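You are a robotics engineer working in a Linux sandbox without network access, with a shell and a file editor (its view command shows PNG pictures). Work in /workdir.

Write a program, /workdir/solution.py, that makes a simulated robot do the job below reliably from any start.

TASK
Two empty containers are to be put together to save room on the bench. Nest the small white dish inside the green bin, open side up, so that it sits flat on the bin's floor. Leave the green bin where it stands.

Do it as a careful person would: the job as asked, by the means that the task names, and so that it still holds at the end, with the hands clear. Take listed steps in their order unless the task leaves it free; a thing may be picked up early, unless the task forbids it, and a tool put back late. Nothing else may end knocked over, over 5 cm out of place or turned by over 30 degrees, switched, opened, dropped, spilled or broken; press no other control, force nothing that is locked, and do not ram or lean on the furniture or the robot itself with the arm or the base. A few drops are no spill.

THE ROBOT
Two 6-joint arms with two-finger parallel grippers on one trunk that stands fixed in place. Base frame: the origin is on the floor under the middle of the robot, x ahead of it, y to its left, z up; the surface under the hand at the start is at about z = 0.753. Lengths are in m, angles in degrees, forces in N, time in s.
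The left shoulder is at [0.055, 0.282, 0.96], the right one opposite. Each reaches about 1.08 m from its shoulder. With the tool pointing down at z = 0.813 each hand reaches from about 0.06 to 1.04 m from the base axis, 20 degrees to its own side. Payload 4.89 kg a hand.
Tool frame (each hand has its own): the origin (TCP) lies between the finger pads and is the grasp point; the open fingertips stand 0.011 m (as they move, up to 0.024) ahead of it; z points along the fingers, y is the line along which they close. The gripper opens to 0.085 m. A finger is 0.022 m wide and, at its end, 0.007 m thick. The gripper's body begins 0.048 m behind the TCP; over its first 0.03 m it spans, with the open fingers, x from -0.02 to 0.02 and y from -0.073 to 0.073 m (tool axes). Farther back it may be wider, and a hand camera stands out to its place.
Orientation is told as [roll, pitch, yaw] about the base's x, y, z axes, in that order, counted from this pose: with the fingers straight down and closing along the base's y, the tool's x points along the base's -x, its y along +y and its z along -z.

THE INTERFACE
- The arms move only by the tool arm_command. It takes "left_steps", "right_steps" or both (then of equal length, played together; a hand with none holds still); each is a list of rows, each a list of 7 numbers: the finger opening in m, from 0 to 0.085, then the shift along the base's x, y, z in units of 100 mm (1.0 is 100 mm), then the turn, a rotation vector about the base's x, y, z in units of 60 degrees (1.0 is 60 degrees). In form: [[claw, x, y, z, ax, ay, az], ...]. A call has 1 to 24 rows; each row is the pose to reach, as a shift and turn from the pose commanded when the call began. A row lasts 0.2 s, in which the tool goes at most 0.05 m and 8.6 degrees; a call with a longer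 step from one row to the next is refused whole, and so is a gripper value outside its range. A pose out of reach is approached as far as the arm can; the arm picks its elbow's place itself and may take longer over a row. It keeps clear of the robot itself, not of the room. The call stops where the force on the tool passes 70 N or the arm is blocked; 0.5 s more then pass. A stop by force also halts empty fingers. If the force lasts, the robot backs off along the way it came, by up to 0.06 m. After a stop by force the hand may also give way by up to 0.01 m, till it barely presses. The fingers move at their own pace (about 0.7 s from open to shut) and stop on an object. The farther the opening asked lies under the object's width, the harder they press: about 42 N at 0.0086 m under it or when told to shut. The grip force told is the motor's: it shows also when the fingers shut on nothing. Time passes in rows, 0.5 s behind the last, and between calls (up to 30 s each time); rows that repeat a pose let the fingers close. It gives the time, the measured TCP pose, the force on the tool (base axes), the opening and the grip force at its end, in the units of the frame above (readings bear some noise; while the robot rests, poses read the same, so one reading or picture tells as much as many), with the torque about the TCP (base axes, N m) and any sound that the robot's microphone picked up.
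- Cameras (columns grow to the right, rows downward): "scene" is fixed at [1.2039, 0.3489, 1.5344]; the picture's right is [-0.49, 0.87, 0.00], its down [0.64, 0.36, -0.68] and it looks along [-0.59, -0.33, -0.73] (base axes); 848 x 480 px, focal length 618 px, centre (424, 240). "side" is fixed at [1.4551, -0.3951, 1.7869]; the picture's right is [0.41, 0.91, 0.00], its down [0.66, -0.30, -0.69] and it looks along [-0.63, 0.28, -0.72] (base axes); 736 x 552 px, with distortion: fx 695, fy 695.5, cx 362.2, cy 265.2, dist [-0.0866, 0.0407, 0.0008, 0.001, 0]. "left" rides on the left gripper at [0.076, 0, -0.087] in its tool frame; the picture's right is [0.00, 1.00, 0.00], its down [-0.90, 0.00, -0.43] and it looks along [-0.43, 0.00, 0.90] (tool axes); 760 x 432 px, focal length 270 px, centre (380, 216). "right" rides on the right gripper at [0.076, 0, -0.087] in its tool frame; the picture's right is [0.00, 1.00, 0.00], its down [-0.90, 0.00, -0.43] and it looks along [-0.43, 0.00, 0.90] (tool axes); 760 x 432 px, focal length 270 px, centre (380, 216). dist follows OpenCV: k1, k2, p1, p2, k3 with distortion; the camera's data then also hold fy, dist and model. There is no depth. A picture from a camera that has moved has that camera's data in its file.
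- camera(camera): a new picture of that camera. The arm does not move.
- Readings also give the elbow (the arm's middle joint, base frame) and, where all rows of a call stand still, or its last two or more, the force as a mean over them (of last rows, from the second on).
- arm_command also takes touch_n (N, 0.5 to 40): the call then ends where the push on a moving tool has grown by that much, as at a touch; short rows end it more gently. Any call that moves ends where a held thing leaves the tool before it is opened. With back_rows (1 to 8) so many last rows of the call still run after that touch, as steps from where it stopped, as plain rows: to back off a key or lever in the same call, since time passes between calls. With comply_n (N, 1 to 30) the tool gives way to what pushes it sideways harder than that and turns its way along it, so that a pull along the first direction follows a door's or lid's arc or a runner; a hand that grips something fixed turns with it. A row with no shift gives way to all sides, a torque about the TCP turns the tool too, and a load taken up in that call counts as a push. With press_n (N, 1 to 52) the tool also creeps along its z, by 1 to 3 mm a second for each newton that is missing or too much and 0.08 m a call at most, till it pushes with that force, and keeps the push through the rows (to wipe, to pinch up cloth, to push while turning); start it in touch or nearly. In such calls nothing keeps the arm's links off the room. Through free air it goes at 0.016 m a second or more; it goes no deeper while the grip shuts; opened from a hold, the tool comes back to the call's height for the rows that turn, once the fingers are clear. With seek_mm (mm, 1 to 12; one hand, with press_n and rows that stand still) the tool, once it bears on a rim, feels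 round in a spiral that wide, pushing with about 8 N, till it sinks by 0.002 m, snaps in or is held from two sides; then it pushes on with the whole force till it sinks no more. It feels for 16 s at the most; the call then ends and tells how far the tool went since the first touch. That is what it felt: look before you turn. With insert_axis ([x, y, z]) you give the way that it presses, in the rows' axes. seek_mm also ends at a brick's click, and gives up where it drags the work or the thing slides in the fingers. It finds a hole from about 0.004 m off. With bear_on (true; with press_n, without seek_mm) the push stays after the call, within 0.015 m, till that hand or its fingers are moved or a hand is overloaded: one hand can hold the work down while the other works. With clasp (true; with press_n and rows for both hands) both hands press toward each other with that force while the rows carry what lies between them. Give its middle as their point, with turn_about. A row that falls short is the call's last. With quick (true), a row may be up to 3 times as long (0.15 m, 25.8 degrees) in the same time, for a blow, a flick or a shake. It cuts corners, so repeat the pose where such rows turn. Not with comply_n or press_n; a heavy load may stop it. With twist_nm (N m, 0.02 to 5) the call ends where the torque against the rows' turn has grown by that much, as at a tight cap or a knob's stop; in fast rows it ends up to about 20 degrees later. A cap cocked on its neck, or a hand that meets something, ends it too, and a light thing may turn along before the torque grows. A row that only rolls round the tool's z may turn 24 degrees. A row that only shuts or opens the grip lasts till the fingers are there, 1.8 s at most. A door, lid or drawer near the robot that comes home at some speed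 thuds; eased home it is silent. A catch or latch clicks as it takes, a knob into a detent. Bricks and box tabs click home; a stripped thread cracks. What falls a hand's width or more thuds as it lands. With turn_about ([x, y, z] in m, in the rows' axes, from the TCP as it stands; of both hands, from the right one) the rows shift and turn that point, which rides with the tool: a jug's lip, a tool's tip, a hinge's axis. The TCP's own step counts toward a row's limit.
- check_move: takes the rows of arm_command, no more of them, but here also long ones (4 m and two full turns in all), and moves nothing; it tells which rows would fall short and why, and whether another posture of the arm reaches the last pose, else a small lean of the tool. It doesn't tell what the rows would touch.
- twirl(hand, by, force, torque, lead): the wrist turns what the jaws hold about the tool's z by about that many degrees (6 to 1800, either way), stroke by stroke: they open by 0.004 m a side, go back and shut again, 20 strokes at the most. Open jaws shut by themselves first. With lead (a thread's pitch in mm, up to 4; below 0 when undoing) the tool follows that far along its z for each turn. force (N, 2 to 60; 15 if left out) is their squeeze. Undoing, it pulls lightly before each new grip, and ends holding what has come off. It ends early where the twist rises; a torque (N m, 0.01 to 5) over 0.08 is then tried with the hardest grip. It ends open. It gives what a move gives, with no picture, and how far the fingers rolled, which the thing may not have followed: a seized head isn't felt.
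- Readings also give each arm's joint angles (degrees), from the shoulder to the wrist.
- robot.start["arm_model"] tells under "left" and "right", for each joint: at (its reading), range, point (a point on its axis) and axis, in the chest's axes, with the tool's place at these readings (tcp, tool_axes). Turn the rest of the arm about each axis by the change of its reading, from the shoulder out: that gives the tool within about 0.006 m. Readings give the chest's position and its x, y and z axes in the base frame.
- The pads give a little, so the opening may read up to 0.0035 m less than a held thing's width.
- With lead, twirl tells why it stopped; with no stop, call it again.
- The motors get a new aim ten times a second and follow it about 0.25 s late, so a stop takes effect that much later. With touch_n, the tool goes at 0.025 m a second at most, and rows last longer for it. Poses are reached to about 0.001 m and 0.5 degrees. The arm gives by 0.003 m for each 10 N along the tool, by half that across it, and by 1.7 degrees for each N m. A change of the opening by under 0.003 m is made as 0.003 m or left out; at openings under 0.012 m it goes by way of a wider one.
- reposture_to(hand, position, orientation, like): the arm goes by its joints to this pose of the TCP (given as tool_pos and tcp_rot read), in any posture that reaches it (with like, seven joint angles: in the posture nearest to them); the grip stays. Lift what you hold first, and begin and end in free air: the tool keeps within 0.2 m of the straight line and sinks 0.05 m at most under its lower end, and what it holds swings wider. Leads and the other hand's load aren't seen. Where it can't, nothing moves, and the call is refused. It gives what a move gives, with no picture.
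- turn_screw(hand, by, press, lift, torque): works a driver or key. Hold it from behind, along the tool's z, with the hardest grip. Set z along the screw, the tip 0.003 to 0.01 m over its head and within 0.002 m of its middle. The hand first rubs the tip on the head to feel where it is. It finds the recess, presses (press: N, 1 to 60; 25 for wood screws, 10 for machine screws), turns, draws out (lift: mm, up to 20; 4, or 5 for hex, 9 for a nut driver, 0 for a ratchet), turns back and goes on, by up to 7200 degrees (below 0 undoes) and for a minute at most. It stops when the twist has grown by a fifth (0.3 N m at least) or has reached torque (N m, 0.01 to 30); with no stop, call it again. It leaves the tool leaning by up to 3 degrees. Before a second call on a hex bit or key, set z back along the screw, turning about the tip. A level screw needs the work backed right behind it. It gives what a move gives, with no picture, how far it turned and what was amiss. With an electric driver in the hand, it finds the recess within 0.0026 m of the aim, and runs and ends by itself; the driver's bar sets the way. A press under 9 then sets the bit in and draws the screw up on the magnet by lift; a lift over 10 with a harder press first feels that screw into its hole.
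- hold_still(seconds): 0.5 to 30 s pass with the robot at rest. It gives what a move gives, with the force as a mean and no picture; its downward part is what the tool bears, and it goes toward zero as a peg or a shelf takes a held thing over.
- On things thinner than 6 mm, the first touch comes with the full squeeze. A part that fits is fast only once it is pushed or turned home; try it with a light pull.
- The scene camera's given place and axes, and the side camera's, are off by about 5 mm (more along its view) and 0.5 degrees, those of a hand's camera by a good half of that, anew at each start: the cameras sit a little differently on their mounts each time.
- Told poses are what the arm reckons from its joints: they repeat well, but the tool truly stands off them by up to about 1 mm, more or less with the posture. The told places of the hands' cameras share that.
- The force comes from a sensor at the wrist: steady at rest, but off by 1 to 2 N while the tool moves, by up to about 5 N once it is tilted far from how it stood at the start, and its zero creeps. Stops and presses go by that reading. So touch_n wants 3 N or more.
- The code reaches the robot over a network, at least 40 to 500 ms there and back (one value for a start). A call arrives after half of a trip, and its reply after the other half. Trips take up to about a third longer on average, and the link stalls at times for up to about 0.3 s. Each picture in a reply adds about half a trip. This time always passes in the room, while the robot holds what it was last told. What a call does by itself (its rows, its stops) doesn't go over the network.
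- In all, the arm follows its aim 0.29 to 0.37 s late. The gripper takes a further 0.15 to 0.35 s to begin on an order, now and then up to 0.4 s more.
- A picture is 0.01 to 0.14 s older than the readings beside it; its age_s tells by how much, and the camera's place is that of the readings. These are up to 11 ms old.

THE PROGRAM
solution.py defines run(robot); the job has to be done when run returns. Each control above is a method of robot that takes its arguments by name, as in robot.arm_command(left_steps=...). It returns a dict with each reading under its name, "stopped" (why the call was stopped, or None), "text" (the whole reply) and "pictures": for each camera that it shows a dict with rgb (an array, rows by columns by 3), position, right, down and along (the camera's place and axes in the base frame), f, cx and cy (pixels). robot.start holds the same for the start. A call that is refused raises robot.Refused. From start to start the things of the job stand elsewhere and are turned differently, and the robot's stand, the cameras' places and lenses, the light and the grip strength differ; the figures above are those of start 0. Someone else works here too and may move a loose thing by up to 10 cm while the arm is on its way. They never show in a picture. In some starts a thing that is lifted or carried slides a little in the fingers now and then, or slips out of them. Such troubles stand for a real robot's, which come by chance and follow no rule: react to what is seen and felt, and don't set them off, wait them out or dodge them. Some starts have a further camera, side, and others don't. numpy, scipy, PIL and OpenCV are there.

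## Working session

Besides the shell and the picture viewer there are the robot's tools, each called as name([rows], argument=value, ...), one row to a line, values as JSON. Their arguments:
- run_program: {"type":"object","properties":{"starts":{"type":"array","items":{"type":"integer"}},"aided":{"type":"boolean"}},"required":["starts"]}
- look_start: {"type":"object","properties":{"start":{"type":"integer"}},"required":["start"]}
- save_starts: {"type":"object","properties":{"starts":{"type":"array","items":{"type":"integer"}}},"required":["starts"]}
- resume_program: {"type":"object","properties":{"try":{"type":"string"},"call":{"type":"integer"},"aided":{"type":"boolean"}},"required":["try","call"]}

Start 0 reads:
t: 0.0
left_tool_pos: [0.5481, 0.2674, 1.0909]
left_tcp_rot: [-0.1, -0.2, 0.0]
left_force: [0.0, 0.0, 0.0]
left_moment: [0.0, 0.0, 0.0]
left_finger_gap: 0.0853
left_gripper_force: 0.1
left_joint angles: [2.1, 0.6, 0.0, 97.1, 97.8, 89.9, 2.2]
left_elbow: [0.064, 0.413, 1.3851]
right_tool_pos: [0.5858, -0.2547, 1.0411]
right_tcp_rot: [0.0, 0.0, 0.0]
right_force: [0.0, 0.0, 0.0]
right_moment: [0.0, 0.0, 0.0]
right_finger_gap: 0.0853
right_gripper_force: 0.0
right_joint angles: [3.4, 7.4, 0.0, 97.1, 104.5, 90.0, 3.4]
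right_elbow: [0.1139, -0.41, 1.381]
chest position: [0.0001, -0.0001, 0.9599]
chest axes: [[1.0, 0.0, 0.0], [0.0, 1.0, 0.0], [0.0, 0.0, 1.0]]
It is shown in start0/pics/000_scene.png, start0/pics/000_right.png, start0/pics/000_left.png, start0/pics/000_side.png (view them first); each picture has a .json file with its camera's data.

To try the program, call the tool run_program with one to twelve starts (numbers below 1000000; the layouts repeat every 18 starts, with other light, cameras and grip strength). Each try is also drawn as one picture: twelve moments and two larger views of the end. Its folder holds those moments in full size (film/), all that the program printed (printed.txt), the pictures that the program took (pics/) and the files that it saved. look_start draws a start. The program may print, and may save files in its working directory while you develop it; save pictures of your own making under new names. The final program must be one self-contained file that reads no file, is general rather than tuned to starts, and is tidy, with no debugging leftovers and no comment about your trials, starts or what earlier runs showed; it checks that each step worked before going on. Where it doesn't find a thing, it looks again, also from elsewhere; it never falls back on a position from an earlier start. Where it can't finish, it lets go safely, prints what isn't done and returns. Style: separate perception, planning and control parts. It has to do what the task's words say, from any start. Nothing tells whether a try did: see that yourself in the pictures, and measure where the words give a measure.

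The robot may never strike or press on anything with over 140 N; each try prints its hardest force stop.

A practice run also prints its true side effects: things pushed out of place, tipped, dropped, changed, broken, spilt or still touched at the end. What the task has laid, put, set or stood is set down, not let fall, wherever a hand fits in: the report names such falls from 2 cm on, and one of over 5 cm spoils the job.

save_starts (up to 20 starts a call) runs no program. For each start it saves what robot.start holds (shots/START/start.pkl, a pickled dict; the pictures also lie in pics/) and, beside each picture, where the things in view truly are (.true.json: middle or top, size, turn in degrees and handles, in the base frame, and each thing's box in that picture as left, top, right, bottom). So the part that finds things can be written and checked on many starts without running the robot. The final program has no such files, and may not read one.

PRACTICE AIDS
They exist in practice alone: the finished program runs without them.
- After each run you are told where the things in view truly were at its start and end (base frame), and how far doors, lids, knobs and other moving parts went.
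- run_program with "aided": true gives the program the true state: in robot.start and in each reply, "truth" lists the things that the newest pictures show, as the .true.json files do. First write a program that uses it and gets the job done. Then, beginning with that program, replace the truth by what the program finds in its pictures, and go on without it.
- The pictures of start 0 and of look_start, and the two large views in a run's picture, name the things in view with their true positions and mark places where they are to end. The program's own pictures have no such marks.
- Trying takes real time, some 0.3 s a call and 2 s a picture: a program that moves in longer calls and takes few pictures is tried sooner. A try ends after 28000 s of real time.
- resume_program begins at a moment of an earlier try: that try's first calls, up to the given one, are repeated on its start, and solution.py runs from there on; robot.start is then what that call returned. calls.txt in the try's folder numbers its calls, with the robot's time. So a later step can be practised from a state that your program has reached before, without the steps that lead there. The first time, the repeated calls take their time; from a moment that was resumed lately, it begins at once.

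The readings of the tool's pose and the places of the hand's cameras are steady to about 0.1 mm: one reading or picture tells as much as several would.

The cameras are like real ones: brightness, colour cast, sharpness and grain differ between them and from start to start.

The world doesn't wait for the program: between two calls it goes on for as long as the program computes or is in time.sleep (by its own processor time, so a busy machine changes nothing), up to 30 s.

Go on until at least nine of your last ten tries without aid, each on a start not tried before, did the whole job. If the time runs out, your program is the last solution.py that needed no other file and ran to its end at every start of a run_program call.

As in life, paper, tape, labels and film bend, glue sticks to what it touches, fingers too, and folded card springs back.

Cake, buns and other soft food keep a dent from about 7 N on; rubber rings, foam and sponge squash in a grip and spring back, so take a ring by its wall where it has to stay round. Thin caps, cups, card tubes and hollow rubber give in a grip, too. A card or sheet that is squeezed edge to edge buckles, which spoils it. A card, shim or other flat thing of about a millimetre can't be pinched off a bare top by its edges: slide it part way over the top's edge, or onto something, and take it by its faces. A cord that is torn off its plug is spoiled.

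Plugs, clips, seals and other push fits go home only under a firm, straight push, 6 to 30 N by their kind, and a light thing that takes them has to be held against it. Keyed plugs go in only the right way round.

```bash
cd /workdir; ls -laR . | head -50; cat start0/pics/*.json; nproc; python3 -V; pip list 2>/dev/null
```

```text
.:
total 16
drwxr-xr-x  4 agent agent 4096 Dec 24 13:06 .
drwxr-xr-x 22 root  root  4096 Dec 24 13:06 ..
drwxr-xr-x  2 agent agent 4096 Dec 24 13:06 pics
drwxr-xr-x  3 agent agent 4096 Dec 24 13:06 start0

./pics:
total 8
drwxr-xr-x 2 agent agent 4096 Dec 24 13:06 .
drwxr-xr-x 4 agent agent 4096 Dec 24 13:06 ..

./start0:
total 12
drwxr-xr-x 3 agent agent 4096 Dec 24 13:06 .
drwxr-xr-x 4 agent agent 4096 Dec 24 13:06 ..
drwxr-xr-x 2 agent agent 4096 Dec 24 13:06 pics

./start0/pics:
total 2096
drwxr-xr-x 2 agent agent   4096 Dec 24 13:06 .
drwxr-xr-x 3 agent agent   4096 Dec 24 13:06 ..
-rw-r--r-- 1 agent agent    195 Jan  1  1970 000_left.json
-rw-r--r-- 1 agent agent 462760 Jan  1  1970 000_left.png
-rw-r--r-- 1 agent agent    198 Jan  1  1970 000_right.json
-rw-r--r-- 1 agent agent 443532 Jan  1  1970 000_right.png
-rw-r--r-- 1 agent agent    197 Jan  1  1970 000_scene.json
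-rw-r--r-- 1 agent agent 589444 Jan  1  1970 000_scene.png
-rw-r--r-- 1 agent agent    274 Jan  1  1970 000_side.json
-rw-r--r-- 1 agent agent 622392 Jan  1  1970 000_side.png
{"position": [0.4718, 0.2667, 1.1778], "right": [0.0005, 1.0, -0.0016], "down": [0.9016, 0.0002, 0.4326], "along": [0.4326, -0.0017, -0.9016], "f": 269.9, "cx": 380.0, "cy": 216.0, "age_s": 0.05}{"position": [0.5098, -0.2545, 1.1284], "right": [0.0014, 1.0, -0.0002], "down": [0.9027, -0.0011, 0.4304], "along": [0.4304, -0.0008, -0.9027], "f": 269.9, "cx": 380.0, "cy": 216.0, "age_s": 0.037}{"position": [1.2039, 0.3489, 1.5344], "right": [-0.4908, 0.8712, 0.0], "down": [0.6383, 0.3596, -0.6806], "along": [-0.593, -0.3341, -0.7326], "f": 618.4, "cx": 424.0, "cy": 240.0, "age_s": 0.085}{"position": [1.4551, -0.3951, 1.7869], "right": [0.4118, 0.9113, 0.0], "down": [0.6605, -0.2985, -0.689], "along": [-0.6278, 0.2837, -0.7248], "f": 695.0, "cx": 362.2, "cy": 265.2, "fy": 695.5, "dist": [-0.0866, 0.0407, 0.0008, 0.001, 0], "model": "radial", "age_s": 0.104}2
Python 3.13.15
```

View /workdir/start0/pics/000_scene.png

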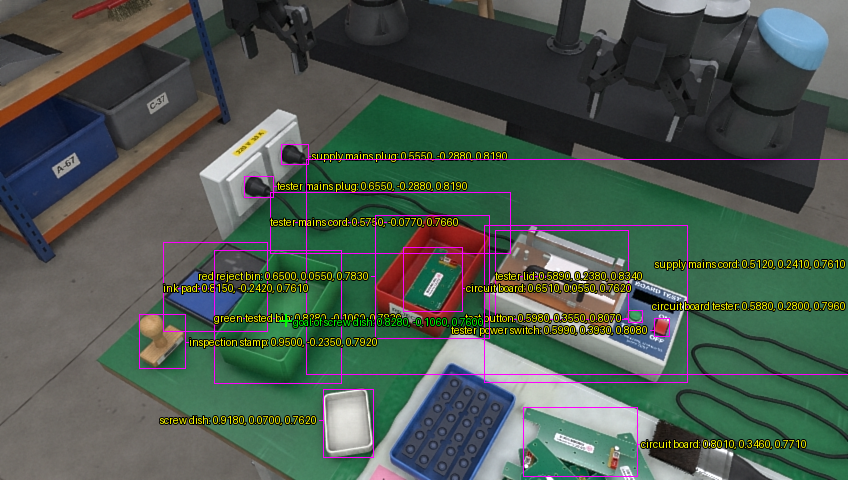

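View /workdir/start0/pics/000_right.png

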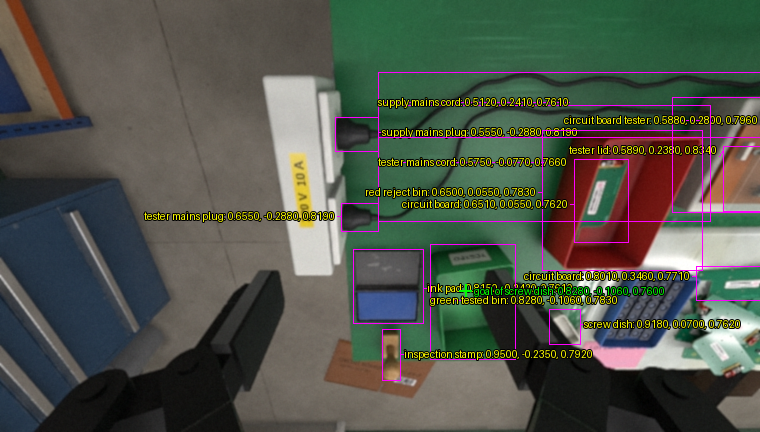

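View /workdir/start0/pics/000_left.png

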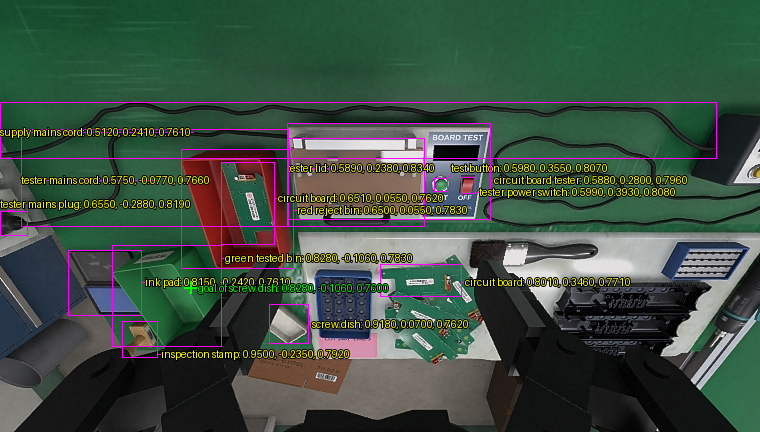

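View /workdir/start0/pics/000_side.png

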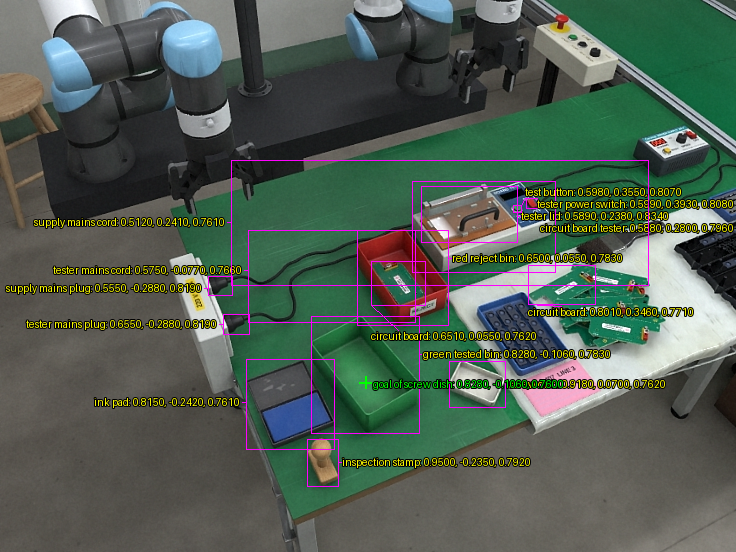

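save_starts(starts=[0,1,2,3,4,5,6,7,8,9,10,11,12,13,14,15,16,17])

```text
shots/0: start.pkl, pics/000_scene.true.json, pics/000_right.true.json, pics/000_left.true.json, pics/000_side.true.json
shots/1: start.pkl, pics/000_scene.true.json, pics/000_right.true.json, pics/000_left.true.json, pics/000_side.true.json
shots/2: start.pkl, pics/000_scene.true.json, pics/000_right.true.json, pics/000_left.true.json, pics/000_side.true.json
shots/3: start.pkl, pics/000_scene.true.json, pics/000_right.true.json, pics/000_left.true.json, pics/000_side.true.json
shots/4: start.pkl, pics/000_scene.true.json, pics/000_right.true.json, pics/000_left.true.json, pics/000_side.true.json
shots/5: start.pkl, pics/000_scene.true.json, pics/000_right.true.json, pics/000_left.true.json, pics/000_side.true.json
shots/6: start.pkl, pics/000_scene.true.json, pics/000_right.true.json, pics/000_left.true.json, pics/000_side.true.json
shots/7: start.pkl, pics/000_scene.true.json, pics/000_right.true.json, pics/000_left.true.json, pics/000_side.true.json
shots/8: start.pkl, pics/000_scene.true.json, pics/000_right.true.json, pics/000_left.true.json, pics/000_side.true.json
shots/9: start.pkl, pics/000_scene.true.json, pics/000_right.true.json, pics/000_left.true.json, pics/000_side.true.json
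shots/10: start.pkl, pics/000_scene.true.json, pics/000_right.true.json, pics/000_left.true.json, pics/000_side.true.json
shots/11: start.pkl, pics/000_scene.true.json, pics/000_right.true.json, pics/000_left.true.json, pics/000_side.true.json
shots/12: start.pkl, pics/000_scene.true.json, pics/000_right.true.json, pics/000_left.true.json, pics/000_side.true.json
shots/13: start.pkl, pics/000_scene.true.json, pics/000_right.true.json, pics/000_left.true.json, pics/000_side.true.json
shots/14: start.pkl, pics/000_scene.true.json, pics/000_right.true.json, pics/000_left.true.json, pics/000_side.true.json
shots/15: start.pkl, pics/000_scene.true.json, pics/000_right.true.json, pics/000_left.true.json, pics/000_side.true.json
shots/16: start.pkl, pics/000_scene.true.json, pics/000_right.true.json, pics/000_left.true.json, pics/000_side.true.json
shots/17: start.pkl, pics/000_scene.true.json, pics/000_right.true.json, pics/000_left.true.json, pics/000_side.true.json
```

```bash
cd /workdir; ls shots/0 shots/0/pics; cat shots/0/pics/000_scene.true.json; echo; python3 -c "
import pickle
s=pickle.load(open('shots/0/start.pkl','rb'))
for k,v in s.items():
    if k=='pictures':
        for c,p in v.items(): print(c,{a:(b if a!='rgb' else b.shape) for a,b in p.items()})
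    else: print(k,':',v)
"
```

```text
shots/0:
pics
start.pkl

shots/0/pics:
000_left.json
000_left.png
000_left.true.json
000_right.json
000_right.png
000_right.true.json
000_scene.json
000_scene.png
000_scene.true.json
000_side.json
000_side.png
000_side.true.json
{"time_s": 0.0, "things": [{"name": "screw dish", "centre": [0.918, 0.07, 0.762], "size": [0.085, 0.06, 0.018], "yaw": -141.0, "tilt": 0, "foot_top_z": [0.753, 0.771], "box": [323, 389, 373, 457]}, {"name": "green tested bin", "top": [0.828, -0.106, 0.755], "size": [0.098, 0.168], "yaw": -81.0}, {"name": "supply mains plug", "centre": [0.555, -0.288, 0.819], "size": [0.035, 0.035, 0.063], "yaw": 180.0, "tilt": 90, "foot_top_z": [0.801, 0.837], "box": [281, 144, 308, 164]}, {"name": "tester mains plug", "centre": [0.655, -0.288, 0.819], "size": [0.035, 0.035, 0.063], "yaw": 180.0, "tilt": 90, "foot_top_z": [0.801, 0.837], "box": [244, 176, 273, 197]}, {"name": "tester lid", "centre": [0.589, 0.238, 0.834], "handles": [[0.63, 0.238, 0.863]], "moves": "turns", "axis": [0.0, -1.0, 0.0], "pivot": [0.535, 0.238, 0.832], "now": -0.0, "shut_open": [0.0, 100.0], "box": [495, 230, 628, 319]}, {"name": "test button", "centre": [0.598, 0.355, 0.807], "handles": [[0.598, 0.355, 0.813]], "moves": "slides", "axis": [0.0, 0.0, -1.0], "now": -0.0, "shut_open": [0.0, 0.004], "box": [628, 310, 642, 322]}, {"name": "circuit board tester", "centre": [0.588, 0.28, 0.796], "size": [0.27, 0.136, 0.086], "yaw": 90.0, "tilt": 0, "foot_top_z": [0.753, 0.839], "box": [484, 225, 687, 382]}, {"name": "tester power switch", "centre": [0.599, 0.393, 0.808], "handles": [[0.599, 0.393, 0.81]], "moves": "turns", "axis": [0.0, -1.0, 0.0], "pivot": [0.598, 0.393, 0.805], "now": -12.0, "shut_open": [-12.0, 12.0], "box": [654, 318, 669, 336]}, {"name":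 "tester mains cord", "centre": [0.575, -0.077, 0.766], "corners": [[0.538, 0.144, 0.773], [0.655, -0.258, 0.819], [0.655, -0.258, 0.819], [0.538, 0.144, 0.773]], "top_z": 0.82, "box": [270, 192, 510, 253]}, {"name": "supply mains cord", "centre": [0.512, 0.241, 0.761], "corners": [[0.553, 0.759, 0.773], [0.555, -0.258, 0.819], [0.555, -0.258, 0.819], [0.553, 0.759, 0.773]], "top_z": 0.82, "box": [306, 159, 848, 374]}, {"name": "ink pad", "centre": [0.815, -0.242, 0.761], "size": [0.11, 0.144, 0.016], "yaw": 90.0, "tilt": 0, "foot_top_z": [0.753, 0.769], "box": [163, 242, 267, 331]}, {"name": "green tested bin", "centre": [0.828, -0.106, 0.783], "size": [0.11, 0.18, 0.06], "yaw": -81.0, "tilt": 0, "foot_top_z": [0.753, 0.813], "box": [214, 250, 341, 383]}, {"name": "red reject bin", "centre": [0.65, 0.055, 0.783], "size": [0.11, 0.18, 0.06], "yaw": 91.0, "tilt": 0, "foot_top_z": [0.753, 0.813], "box": [375, 215, 489, 338]}, {"name": "circuit board", "centre": [0.651, 0.055, 0.762], "size": [0.148, 0.059, 0.011], "yaw": -177.0, "tilt": 0, "foot_top_z": [0.757, 0.768], "box": [403, 247, 462, 311]}, {"name": "circuit board", "centre": [0.801, 0.346, 0.771], "size": [0.148, 0.059, 0.011], "yaw": 96.0, "tilt": 10, "foot_top_z": [0.758, 0.785], "box": [523, 407, 637, 476]}, {"name": "inspection stamp", "centre": [0.95, -0.235, 0.792], "size": [0.062, 0.032, 0.078], "yaw": -180.0, "tilt": 0, "foot_top_z": [0.753, 0.831], "handles": [[0.95, -0.235, 0.814]], "box": [139, 314, 185, 368]}]}
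stopped : None
text : t: 0.0
left_tool_pos: [0.5481, 0.2674, 1.0909]
left_tcp_rot: [-0.1, -0.2, 0.0]
left_force: [0.0, 0.0, 0.0]
left_moment: [0.0, 0.0, 0.0]
left_finger_gap: 0.0853
left_gripper_force: 0.1
left_joint angles: [2.1, 0.6, 0.0, 97.1, 97.8, 89.9, 2.2]
left_elbow: [0.064, 0.413, 1.3851]
right_tool_pos: [0.5858, -0.2547, 1.0411]
right_tcp_rot: [0.0, 0.0, 0.0]
right_force: [0.0, 0.0, 0.0]
right_moment: [0.0, 0.0, 0.0]
right_finger_gap: 0.0853
right_gripper_force: 0.0
right_joint angles: [3.4, 7.4, 0.0, 97.1, 104.5, 90.0, 3.4]
right_elbow: [0.1139, -0.41, 1.381]
chest position: [0.0001, -0.0001, 0.9599]
chest axes: [[1.0, 0.0, 0.0], [0.0, 1.0, 0.0], [0.0, 0.0, 1.0]]
t : 0.0
left_tool_pos : [0.5481, 0.2674, 1.0909]
left_tcp_rot : [-0.1, -0.2, 0.0]
left_force : [0.0, 0.0, 0.0]
left_moment : [0.0, 0.0, 0.0]
left_finger_gap : 0.0853
left_gripper_force : 0.1
left_joint angles : [2.1, 0.6, 0.0, 97.1, 97.8, 89.9, 2.2]
left_elbow : [0.064, 0.413, 1.3851]
right_tool_pos : [0.5858, -0.2547, 1.0411]
right_tcp_rot : [0.0, 0.0, 0.0]
right_force : [0.0, 0.0, 0.0]
right_moment : [0.0, 0.0, 0.0]
right_finger_gap : 0.0853
right_gripper_force : 0.0
right_joint angles : [3.4, 7.4, 0.0, 97.1, 104.5, 90.0, 3.4]
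right_elbow : [0.1139, -0.41, 1.381]
chest position : [0.0001, -0.0001, 0.9599]
chest axes : [[1.0, 0.0, 0.0], [0.0, 1.0, 0.0], [0.0, 0.0, 1.0]]
scene {'position': array([1.2039, 0.3489, 1.5344]), 'right': array([-0.4908,  0.8712,  0.    ]), 'down': array([ 0.6383,  0.3596, -0.6806]), 'along': array([-0.593 , -0.3341, -0.7326]), 'f': 618.4, 'cx': 424.0, 'cy': 240.0, 'age_s': 0.085, 'rgb': (480, 848, 3)}
right {'position': array([ 0.5098, -0.2545,  1.1284]), 'right': array([ 1.4e-03,  1.0e+00, -2.0e-04]), 'down': array([ 0.9027, -0.0011,  0.4304]), 'along': array([ 4.304e-01, -8.000e-04, -9.027e-01]), 'f': 269.9, 'cx': 380.0, 'cy': 216.0, 'age_s': 0.037, 'rgb': (432, 760, 3)}
left {'position': array([0.4718, 0.2667, 1.1778]), 'right': array([ 5.0e-04,  1.0e+00, -1.6e-03]), 'down': array([9.016e-01, 2.000e-04, 4.326e-01]), 'along': array([ 0.4326, -0.0017, -0.9016]), 'f': 269.9, 'cx': 380.0, 'cy': 216.0, 'age_s': 0.05, 'rgb': (432, 760, 3)}
side {'position': array([ 1.4551, -0.3951,  1.7869]), 'right': array([0.4118, 0.9113, 0.    ]), 'down': array([ 0.6605, -0.2985, -0.689 ]), 'along': array([-0.6278,  0.2837, -0.7248]), 'f': 695.0, 'cx': 362.2, 'cy': 265.2, 'fy': 695.5, 'dist': array([-0.0866,  0.0407,  0.0008,  0.001 ,  0.    ]), 'model': 'radial', 'age_s': 0.104, 'rgb': (552, 736, 3)}
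arm_model : {'left': {'at': [2.14, 0.6, 0.0, 97.08, 97.83, 89.94, 2.16], 'range': [[-170.0, 170.0], [-95.0, 112.0], [0.0, 0.0], [2.0, 164.0], [-66.0, 273.0], [-170.0, 170.0], [-175.0, 175.0]], 'point': [[0.06, 0.42, 0.0], [0.0549, 0.2821, 0.0], [0.0549, 0.2821, 0.0], [0.0642, 0.4128, 0.425], [0.4524, 0.3984, 0.3726], [0.4477, 0.2714, 0.3726], [0.5478, 0.2676, 0.2729]], 'axis': [[0.0, 0.0, -1.0], [0.0373, 0.9993, 0.0], [0.0, 0.0, 0.0], [0.0373, 0.9993, 0.0], [-0.0373, -0.9993, 0.0], [0.9993, -0.0373, 0.0027], [-0.0027, 0.0011, 1.0]], 'slides': [False, False, False, False, False, False, False], 'tcp': [0.5482, 0.2674, 0.1309], 'tool_axes': [[-1.0, -0.0005, -0.0027], [-0.0005, 1.0, -0.0011], [0.0027, -0.0011, -1.0]]}, 'right': {'at': [3.36, 7.43, 0.0, 97.05, 104.49, 89.99, 3.37], 'range': [[-170.0, 170.0], [-95.0, 112.0], [0.0, 0.0], [2.0, 164.0], [-66.0, 273.0], [-170.0, 170.0], [-175.0, 175.0]], 'point': [[0.06, -0.42, 0.0], [0.0519, -0.2822, 0.0], [0.0519, -0.2822, 0.0], [0.1145, -0.4098, 0.4214], [0.4934, -0.3876, 0.3234], [0.4859, -0.2608, 0.3234], [0.5858, -0.2549, 0.2234]], 'axis': [[0.0, 0.0, 1.0], [-0.0585, 0.9983, 0.0], [0.0, 0.0, 0.0], [-0.0585, 0.9983, 0.0], [0.0585, -0.9983, 0.0], [-0.9983, -0.0585, -0.0001], [0.0001, 0.0001, -1.0]], 'slides': [False, False, False, False, False, False, False], 'tcp': [0.5858, -0.2549, 0.0813], 'tool_axes': [[-1.0, 0.0003, -0.0001], [0.0003, 1.0, 0.0001], [0.0001, 0.0001, -1.0]]}}
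```

```bash
cd /workdir; python3 -c "
import json,glob,pickle
for i in range(18):
    d={}
    for f in glob.glob(f'shots/{i}/pics/*.true.json'):
        j=json.load(open(f))
        print(i,f,type(j)) if i==0 else None
"; ls shots/*/pics | head -80
```

```text
0 shots/0/pics/000_side.true.json <class 'dict'>
0 shots/0/pics/000_scene.true.json <class 'dict'>
0 shots/0/pics/000_right.true.json <class 'dict'>
0 shots/0/pics/000_left.true.json <class 'dict'>
shots/0/pics:
000_left.json
000_left.png
000_left.true.json
000_right.json
000_right.png
000_right.true.json
000_scene.json
000_scene.png
000_scene.true.json
000_side.json
000_side.png
000_side.true.json

shots/1/pics:
000_left.json
000_left.png
000_left.true.json
000_right.json
000_right.png
000_right.true.json
000_scene.json
000_scene.png
000_scene.true.json
000_side.json
000_side.png
000_side.true.json

shots/10/pics:
000_left.json
000_left.png
000_left.true.json
000_right.json
000_right.png
000_right.true.json
000_scene.json
000_scene.png
000_scene.true.json
000_side.json
000_side.png
000_side.true.json

shots/11/pics:
000_left.json
000_left.png
000_left.true.json
000_right.json
000_right.png
000_right.true.json
000_scene.json
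000_scene.png
000_scene.true.json
000_side.json
000_side.png
000_side.true.json

shots/12/pics:
000_left.json
000_left.png
000_left.true.json
000_right.json
000_right.png
000_right.true.json
000_scene.json
000_scene.png
000_scene.true.json
000_side.json
000_side.png
000_side.true.json

shots/13/pics:
000_left.json
000_left.png
000_left.true.json
000_right.json
000_right.png
000_right.true.json
000_scene.json
000_scene.png
000_scene.true.json
```

```bash
cd /workdir; cat > survey.py <<'E'
import json,glob,pickle,numpy as np,cv2
for i in range(18):
    d={}
    for f in glob.glob(f'shots/{i}/pics/*.true.json'):
        for t in json.load(open(f))['things']:
            if 'centre' in t: d[t['name']]=t
    s=pickle.load(open(f'shots/{i}/start.pkl','rb'))
    a=d.get('screw dish');b=d.get('green tested bin')
    print(i,list(s['pictures']),'dish',a and (a['centre'],a['size'],a['yaw'],a['tilt']),'bin',b and (b['centre'],b['size'],b['yaw']))
    print('    L',s['left_tool_pos'],s['left_tcp_rot'],'R',s['right_tool_pos'],s['right_tcp_rot'],'chest',s['chest position'],'scene',s['pictures']['scene']['position'],s['pictures']['scene']['f'],s['pictures']['scene']['rgb'].shape, s['pictures']['left']['f'], s['pictures']['left'].get('dist'))
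    print('    ',sorted(d))
for cam in ['scene','side','left','right']:
    for part in range(3):
        ims=[]
        for i in range(part*6,part*6+6):
            s=pickle.load(open(f'shots/{i}/start.pkl','rb'))
            im=s['pictures'][cam]['rgb'][:,:,::-1].copy() if cam in s['pictures'] else np.zeros((480,848,3),np.uint8)
            im=cv2.resize(im,(848,480) if cam!='side' else (736,552))
            cv2.putText(im,str(i),(10,30),0,1,(0,255,255),2)
            ims.append(im)
        cv2.imwrite(f'pics/m_{cam}_{part}.png',np.vstack([np.hstack(ims[k*2:k*2+2]) for k in range(3)]))
E
python3 survey.py
```

```text
0 ['scene', 'right', 'left', 'side'] dish ([0.918, 0.07, 0.762], [0.085, 0.06, 0.018], -141.0, 0) bin ([0.828, -0.106, 0.783], [0.11, 0.18, 0.06], -81.0)
    L [0.5481, 0.2674, 1.0909] [-0.1, -0.2, 0.0] R [0.5858, -0.2547, 1.0411] [0.0, 0.0, 0.0] chest [0.0001, -0.0001, 0.9599] scene [1.2039 0.3489 1.5344] 618.4 (480, 848, 3) 269.9 None
     ['circuit board', 'circuit board tester', 'green tested bin', 'ink pad', 'inspection stamp', 'red reject bin', 'screw dish', 'supply mains cord', 'supply mains plug', 'test button', 'tester lid', 'tester mains cord', 'tester mains plug', 'tester power switch']
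1 ['scene', 'right', 'left', 'side'] dish ([0.923, -0.014, 0.762], [0.085, 0.06, 0.018], -28.0, 0) bin ([0.893, -0.154, 0.783], [0.11, 0.18, 0.06], -89.0)
    L [0.5935, 0.2338, 1.0741] [0.0, 0.0, 0.0] R [0.6262, -0.2876, 1.0931] [0.0, 0.0, 0.1] chest [-0.0002, -0.0001, 0.96] scene [ 1.0895 -0.5032  1.5067] 496.6 (480, 848, 3) 269.9 None
     ['circuit board', 'circuit board tester', 'green tested bin', 'ink pad', 'red reject bin', 'screw dish', 'supply mains cord', 'supply mains plug', 'test button', 'tester lid', 'tester mains cord', 'tester mains plug', 'tester power switch']
2 ['scene', 'right', 'left', 'side'] dish ([0.917, -0.018, 0.762], [0.085, 0.06, 0.018], 155.0, 0) bin None
    L [0.5405, 0.1482, 1.0427] [-0.1, 0.0, 0.1] R [0.549, -0.3322, 1.0845] [0.0, 0.0, 0.0] chest [0.0001, 0.0001, 0.9599] scene [ 1.1778 -0.3281  1.5739] 578.3 (480, 848, 3) 269.9 None
     ['circuit board', 'circuit board tester', 'red reject bin', 'screw dish', 'silicone key strip', 'supply mains cord', 'supply mains plug', 'test button', 'tester lid', 'tester mains cord', 'tester mains plug', 'tester power switch']
3 ['scene', 'right', 'left', 'side'] dish ([0.898, 0.023, 0.762], [0.085, 0.06, 0.018], 112.0, 0) bin None
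    L [0.5389, 0.1539, 1.0783] [0.0, 0.0, 0.0] R [0.6184, -0.3593, 1.098] [-0.2, -0.1, 0.1] chest [-0.0, -0.0001, 0.9599] scene [ 1.0614 -0.533   1.5663] 562.2 (480, 848, 3) 269.9 None
     ['circuit board', 'circuit board tester', 'ink pad', 'red reject bin', 'screw dish', 'supply mains cord', 'supply mains plug', 'test button', 'tester lid', 'tester mains cord', 'tester mains plug', 'tester power switch']
4 ['scene', 'right', 'left', 'side'] dish ([0.914, -0.03, 0.762], [0.085, 0.06, 0.018], 44.0, 0) bin None
    L [0.5236, 0.1996, 1.0509] [0.0, 0.0, 0.0] R [0.5164, -0.2176, 1.083] [0.0, 0.0, 0.0] chest [-0.0001, 0.0002, 0.9601] scene [ 1.3135 -0.3546  1.3291] 573.0 (480, 848, 3) 269.9 None
     ['circuit board', 'circuit board tester', 'red reject bin', 'screw dish', 'silicone key strip', 'supply mains cord', 'supply mains plug', 'test button', 'tester lid', 'tester mains cord', 'tester mains plug', 'tester power switch']
5 ['scene', 'right', 'left', 'side'] dish ([0.757, 0.086, 0.762], [0.085, 0.06, 0.018], -64.0, 0) bin None
    L [0.5049, 0.2443, 1.1207] [0.0, 0.0, 0.0] R [0.5323, -0.1761, 1.1111] [0.0, 0.1, 0.0] chest [0.0, 0.0001, 0.9599] scene [ 0.989  -0.4388  1.4918] 495.7 (480, 848, 3) 269.9 None
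     ['circuit board', 'circuit board tester', 'ink pad', 'red reject bin', 'screw dish', 'supply mains cord', 'supply mains plug', 'test button', 'tester lid', 'tester mains cord', 'tester mains plug', 'tester power switch']
6 ['scene', 'right', 'left', 'side'] dish ([0.888, -0.02, 0.762], [0.085, 0.06, 0.018], 108.0, 0) bin ([0.829, -0.148, 0.783], [0.11, 0.18, 0.06], 85.0)
    L [0.5351, 0.1676, 1.1285] [0.0, 0.0, 0.0] R [0.6566, -0.4263, 1.0638] [0.0, 0.0, 0.0] chest [-0.0, -0.0, 0.9599] scene [ 1.331  -0.1985  1.5427] 599.7 (480, 848, 3) 269.9 None
     ['circuit board', 'circuit board tester', 'green tested bin', 'ink pad', 'inspection stamp', 'red reject bin', 'screw dish', 'supply mains cord', 'supply mains plug', 'test button', 'tester lid', 'tester mains cord', 'tester mains plug', 'tester power switch']
7 ['scene', 'right', 'left', 'side'] dish ([0.87, 0.072, 0.762], [0.085, 0.06, 0.018], 49.0, 0) bin None
    L [0.6075, 0.2899, 1.0636] [0.0, 0.0, 0.0] R [0.5, -0.2519, 1.1075] [0.0, 0.1, 0.1] chest [-0.0, -0.0001, 0.9601] scene [ 1.6417 -0.4371  1.5009] 659.4 (480, 848, 3) 269.9 None
     ['circuit board', 'circuit board tester', 'red reject bin', 'screw dish', 'silicone key strip', 'supply mains cord', 'supply mains plug', 'test button', 'tester lid', 'tester mains plug', 'tester power switch']
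8 ['scene', 'right', 'left', 'side'] dish ([0.915, 0.054, 0.762], [0.085, 0.06, 0.018], 144.0, 0) bin None
    L [0.6099, 0.1933, 1.0794] [0.0, 0.0, 0.0] R [0.5296, -0.1834, 1.0937] [0.0, 0.0, 0.0] chest [-0.0, 0.0, 0.9602] scene [0.7798 0.4955 1.5602] 659.4 (480, 848, 3) 269.9 None
     ['circuit board', 'circuit board tester', 'red reject bin', 'screw dish', 'silicone key strip', 'supply mains cord', 'supply mains plug', 'test button', 'tester lid', 'tester mains cord', 'tester mains plug', 'tester power switch']
9 ['scene', 'right', 'left', 'side'] dish ([0.899, 0.073, 0.762], [0.085, 0.06, 0.018], -2.0, 0) bin None
    L [0.6396, 0.2575, 1.1032] [0.0, 0.0, 0.0] R [0.6551, -0.3638, 1.0948] [-0.1, 0.0, 0.1] chest [-0.0001, 0.0001, 0.96] scene [1.775  0.3922 1.5257] 659.4 (480, 848, 3) 269.9 None
     ['circuit board', 'circuit board tester', 'ink pad', 'red reject bin', 'screw dish', 'silicone key strip', 'supply mains cord', 'supply mains plug', 'test button', 'tester lid', 'tester mains plug', 'tester power switch']
10 ['scene', 'right', 'left', 'side'] dish ([0.971, 0.078, 0.762], [0.085, 0.06, 0.018], -90.0, 0) bin None
    L [0.5098, 0.233, 1.1104] [-0.1, -0.1, 0.0] R [0.6161, -0.3097, 1.0545] [0.0, 0.0, 0.0] chest [-0.0, 0.0001, 0.9601] scene [ 1.3484 -0.3573  1.462 ] 546.0 (480, 848, 3) 269.9 None
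     ['circuit board', 'circuit board tester', 'ink pad', 'red reject bin', 'screw dish', 'supply mains cord', 'supply mains plug', 'test button', 'tester lid', 'tester mains cord', 'tester mains plug', 'tester power switch']
11 ['scene', 'right', 'left', 'side'] dish ([0.875, 0.057, 0.762], [0.085, 0.06, 0.018], -111.0, 0) bin None
    L [0.5321, 0.1761, 1.1135] [0.0, 0.0, 0.0] R [0.4888, -0.2737, 1.1239] [0.0, 0.0, 0.0] chest [-0.0, 0.0, 0.9601] scene [ 1.1435 -0.2535  1.5896] 558.9 (480, 848, 3) 269.9 None
     ['circuit board', 'circuit board tester', 'red reject bin', 'screw dish', 'silicone key strip', 'supply mains cord', 'supply mains plug', 'test button', 'tester lid', 'tester mains cord', 'tester mains plug', 'tester power switch']
12 ['scene', 'right', 'left', 'side'] dish ([0.822, 0.07, 0.762], [0.085, 0.06, 0.018], -23.0, 0) bin None
    L [0.5551, 0.2739, 1.1339] [0.0, 0.0, -0.1] R [0.5236, -0.1997, 1.0891] [0.0, 0.0, 0.0] chest [-0.0001, 0.0001, 0.96] scene [1.5006 0.3137 1.7694] 659.4 (480, 848, 3) 269.9 None
     ['circuit board', 'circuit board tester', 'red reject bin', 'screw dish', 'supply mains cord', 'supply mains plug', 'test button', 'tester lid', 'tester mains cord', 'tester mains plug', 'tester power switch']
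13 ['scene', 'right', 'left', 'side'] dish ([0.869, -0.043, 0.762], [0.085, 0.06, 0.018], 9.0, 0) bin None
    L [0.5834, 0.1758, 1.1184] [0.1, -0.1, -0.1] R [0.5063, -0.2409, 1.1223] [0.0, -0.1, 0.0] chest [-0.0001, 0.0001, 0.9601] scene [ 1.349  -0.2086  1.3957] 543.9 (480, 848, 3) 269.9 None
     ['circuit board', 'circuit board tester', 'red reject bin', 'screw dish', 'silicone key strip', 'supply mains cord', 'supply mains plug', 'test button', 'tester lid', 'tester mains cord', 'tester mains plug', 'tester power switch']
14 ['scene', 'right', 'left', 'side'] dish ([0.822, 0.067, 0.762], [0.085, 0.06, 0.018], 71.0, 0) bin None
    L [0.5843, 0.2009, 1.028] [0.0, 0.0, 0.1] R [0.668, -0.3137, 1.045] [0.0, -0.1, 0.1] chest [-0.0003, -0.0001, 0.9598] scene [1.214  0.187  1.5394] 659.4 (480, 848, 3) 269.9 None
     ['circuit board', 'circuit board tester', 'ink pad', 'red reject bin', 'screw dish', 'silicone key strip', 'supply mains cord', 'supply mains plug', 'test button', 'tester lid', 'tester mains cord', 'tester mains plug', 'tester power switch']
15 ['scene', 'right', 'left', 'side'] dish ([0.922, 0.059, 0.762], [0.085, 0.06, 0.018], -134.0, 0) bin None
    L [0.6792, 0.3192, 1.0415] [0.0, 0.0, 0.0] R [0.5491, -0.2265, 1.0369] [0.0, 0.0, 0.0] chest [-0.0, -0.0001, 0.9602] scene [ 1.0005 -0.4739  1.5197] 515.4 (480, 848, 3) 269.9 None
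     ['broad dust brush', 'circuit board', 'circuit board tester', 'screw dish', 'supply mains cord', 'supply mains plug', 'test button', 'tester lid', 'tester mains cord', 'tester mains plug', 'tester power switch']
16 ['scene', 'right', 'left', 'side'] dish ([0.834, 0.066, 0.762], [0.085, 0.06, 0.018], 11.0, 0) bin None
    L [0.6073, 0.3064, 1.0595] [0.0, 0.0, 0.1] R [0.6727, -0.3319, 1.073] [-0.1, 0.0, 0.0] chest [-0.0001, -0.0002, 0.96] scene [ 1.4394 -0.3866  1.344 ] 605.3 (480, 848, 3) 269.9 None
     ['broad dust brush', 'circuit board', 'circuit board tester', 'ink pad', 'red reject bin', 'screw dish', 'supply mains cord', 'supply mains plug', 'test button', 'tester lid', 'tester mains plug', 'tester power switch']
17 ['scene', 'right', 'left', 'side'] dish ([0.867, 0.064, 0.762], [0.085, 0.06, 0.018], -3.0, 0) bin ([0.851, -0.062, 0.783], [0.11, 0.18, 0.06], 95.0)
    L [0.5249, 0.1952, 1.1188] [0.0, 0.0, -0.1] R [0.5796, -0.2242, 1.0802] [0.0, 0.0, 0.0] chest [-0.0001, -0.0001, 0.96] scene [ 1.2867 -0.3101  1.4221] 519.3 (480, 848, 3) 269.9 None
     ['circuit board', 'circuit board tester', 'green tested bin', 'ink pad', 'inspection stamp', 'red reject bin', 'screw dish', 'supply mains cord', 'supply mains plug', 'test button', 'tester lid', 'tester mains cord', 'tester mains plug', 'tester power switch']
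```

```bash
cd /workdir; python3 -c "
import json,glob
for i in range(18):
    seen=set()
    for f in glob.glob(f'shots/{i}/pics/*.true.json'):
        for t in json.load(open(f))['things']:
            if 'bin' in t['name'] and 'red' not in t['name'] or 'centre' not in t:
                k=str({a:b for a,b in t.items() if a!='box'})
                if k not in seen: print(i,k)
                seen.add(k)
"
```

```text
0 {'name': 'green tested bin', 'top': [0.828, -0.106, 0.755], 'size': [0.098, 0.168], 'yaw': -81.0}
0 {'name': 'green tested bin', 'centre': [0.828, -0.106, 0.783], 'size': [0.11, 0.18, 0.06], 'yaw': -81.0, 'tilt': 0, 'foot_top_z': [0.753, 0.813]}
1 {'name': 'green tested bin', 'top': [0.893, -0.154, 0.755], 'size': [0.098, 0.168], 'yaw': -89.0}
1 {'name': 'green tested bin', 'centre': [0.893, -0.154, 0.783], 'size': [0.11, 0.18, 0.06], 'yaw': -89.0, 'tilt': 0, 'foot_top_z': [0.753, 0.813]}
2 {'name': 'green tested bin', 'top': [0.85, -0.15, 0.755], 'size': [0.098, 0.168], 'yaw': 90.0}
3 {'name': 'green tested bin', 'top': [0.9, -0.1, 0.755], 'size': [0.098, 0.168], 'yaw': 90.0}
4 {'name': 'green tested bin', 'top': [0.749, -0.092, 0.755], 'size': [0.098, 0.168], 'yaw': 76.0}
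5 {'name': 'green tested bin', 'top': [0.8, -0.05, 0.755], 'size': [0.098, 0.168], 'yaw': 90.0}
6 {'name': 'green tested bin', 'top': [0.829, -0.148, 0.755], 'size': [0.098, 0.168], 'yaw': 85.0}
6 {'name': 'green tested bin', 'centre': [0.829, -0.148, 0.783], 'size': [0.11, 0.18, 0.06], 'yaw': 85.0, 'tilt': 0, 'foot_top_z': [0.753, 0.813]}
7 {'name': 'green tested bin', 'top': [0.8, -0.05, 0.755], 'size': [0.098, 0.168], 'yaw': 90.0}
8 {'name': 'green tested bin', 'top': [0.912, -0.089, 0.755], 'size': [0.098, 0.168], 'yaw': 88.0}
9 {'name': 'green tested bin', 'top': [0.929, -0.093, 0.755], 'size': [0.098, 0.168], 'yaw': 77.0}
10 {'name': 'green tested bin', 'top': [0.9, -0.05, 0.755], 'size': [0.098, 0.168], 'yaw': 90.0}
11 {'name': 'green tested bin', 'top': [0.8, -0.1, 0.755], 'size': [0.098, 0.168], 'yaw': 90.0}
12 {'name': 'green tested bin', 'top': [0.87, -0.089, 0.755], 'size': [0.098, 0.168], 'yaw': 78.0}
13 {'name': 'green tested bin', 'top': [0.85, -0.15, 0.755], 'size': [0.098, 0.168], 'yaw': 90.0}
14 {'name': 'green tested bin', 'top': [0.887, -0.106, 0.755], 'size': [0.098, 0.168], 'yaw': -85.0}
15 {'name': 'green tested bin', 'top': [0.891, -0.089, 0.755], 'size': [0.098, 0.168], 'yaw': 76.0}
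16 {'name': 'green tested bin', 'top': [0.931, -0.066, 0.755], 'size': [0.098, 0.168], 'yaw': 100.0}
17 {'name': 'green tested bin', 'top': [0.851, -0.062, 0.755], 'size': [0.098, 0.168], 'yaw': 95.0}
17 {'name': 'green tested bin', 'centre': [0.851, -0.062, 0.783], 'size': [0.11, 0.18, 0.06], 'yaw': 95.0, 'tilt': 0, 'foot_top_z': [0.753, 0.813]}
```

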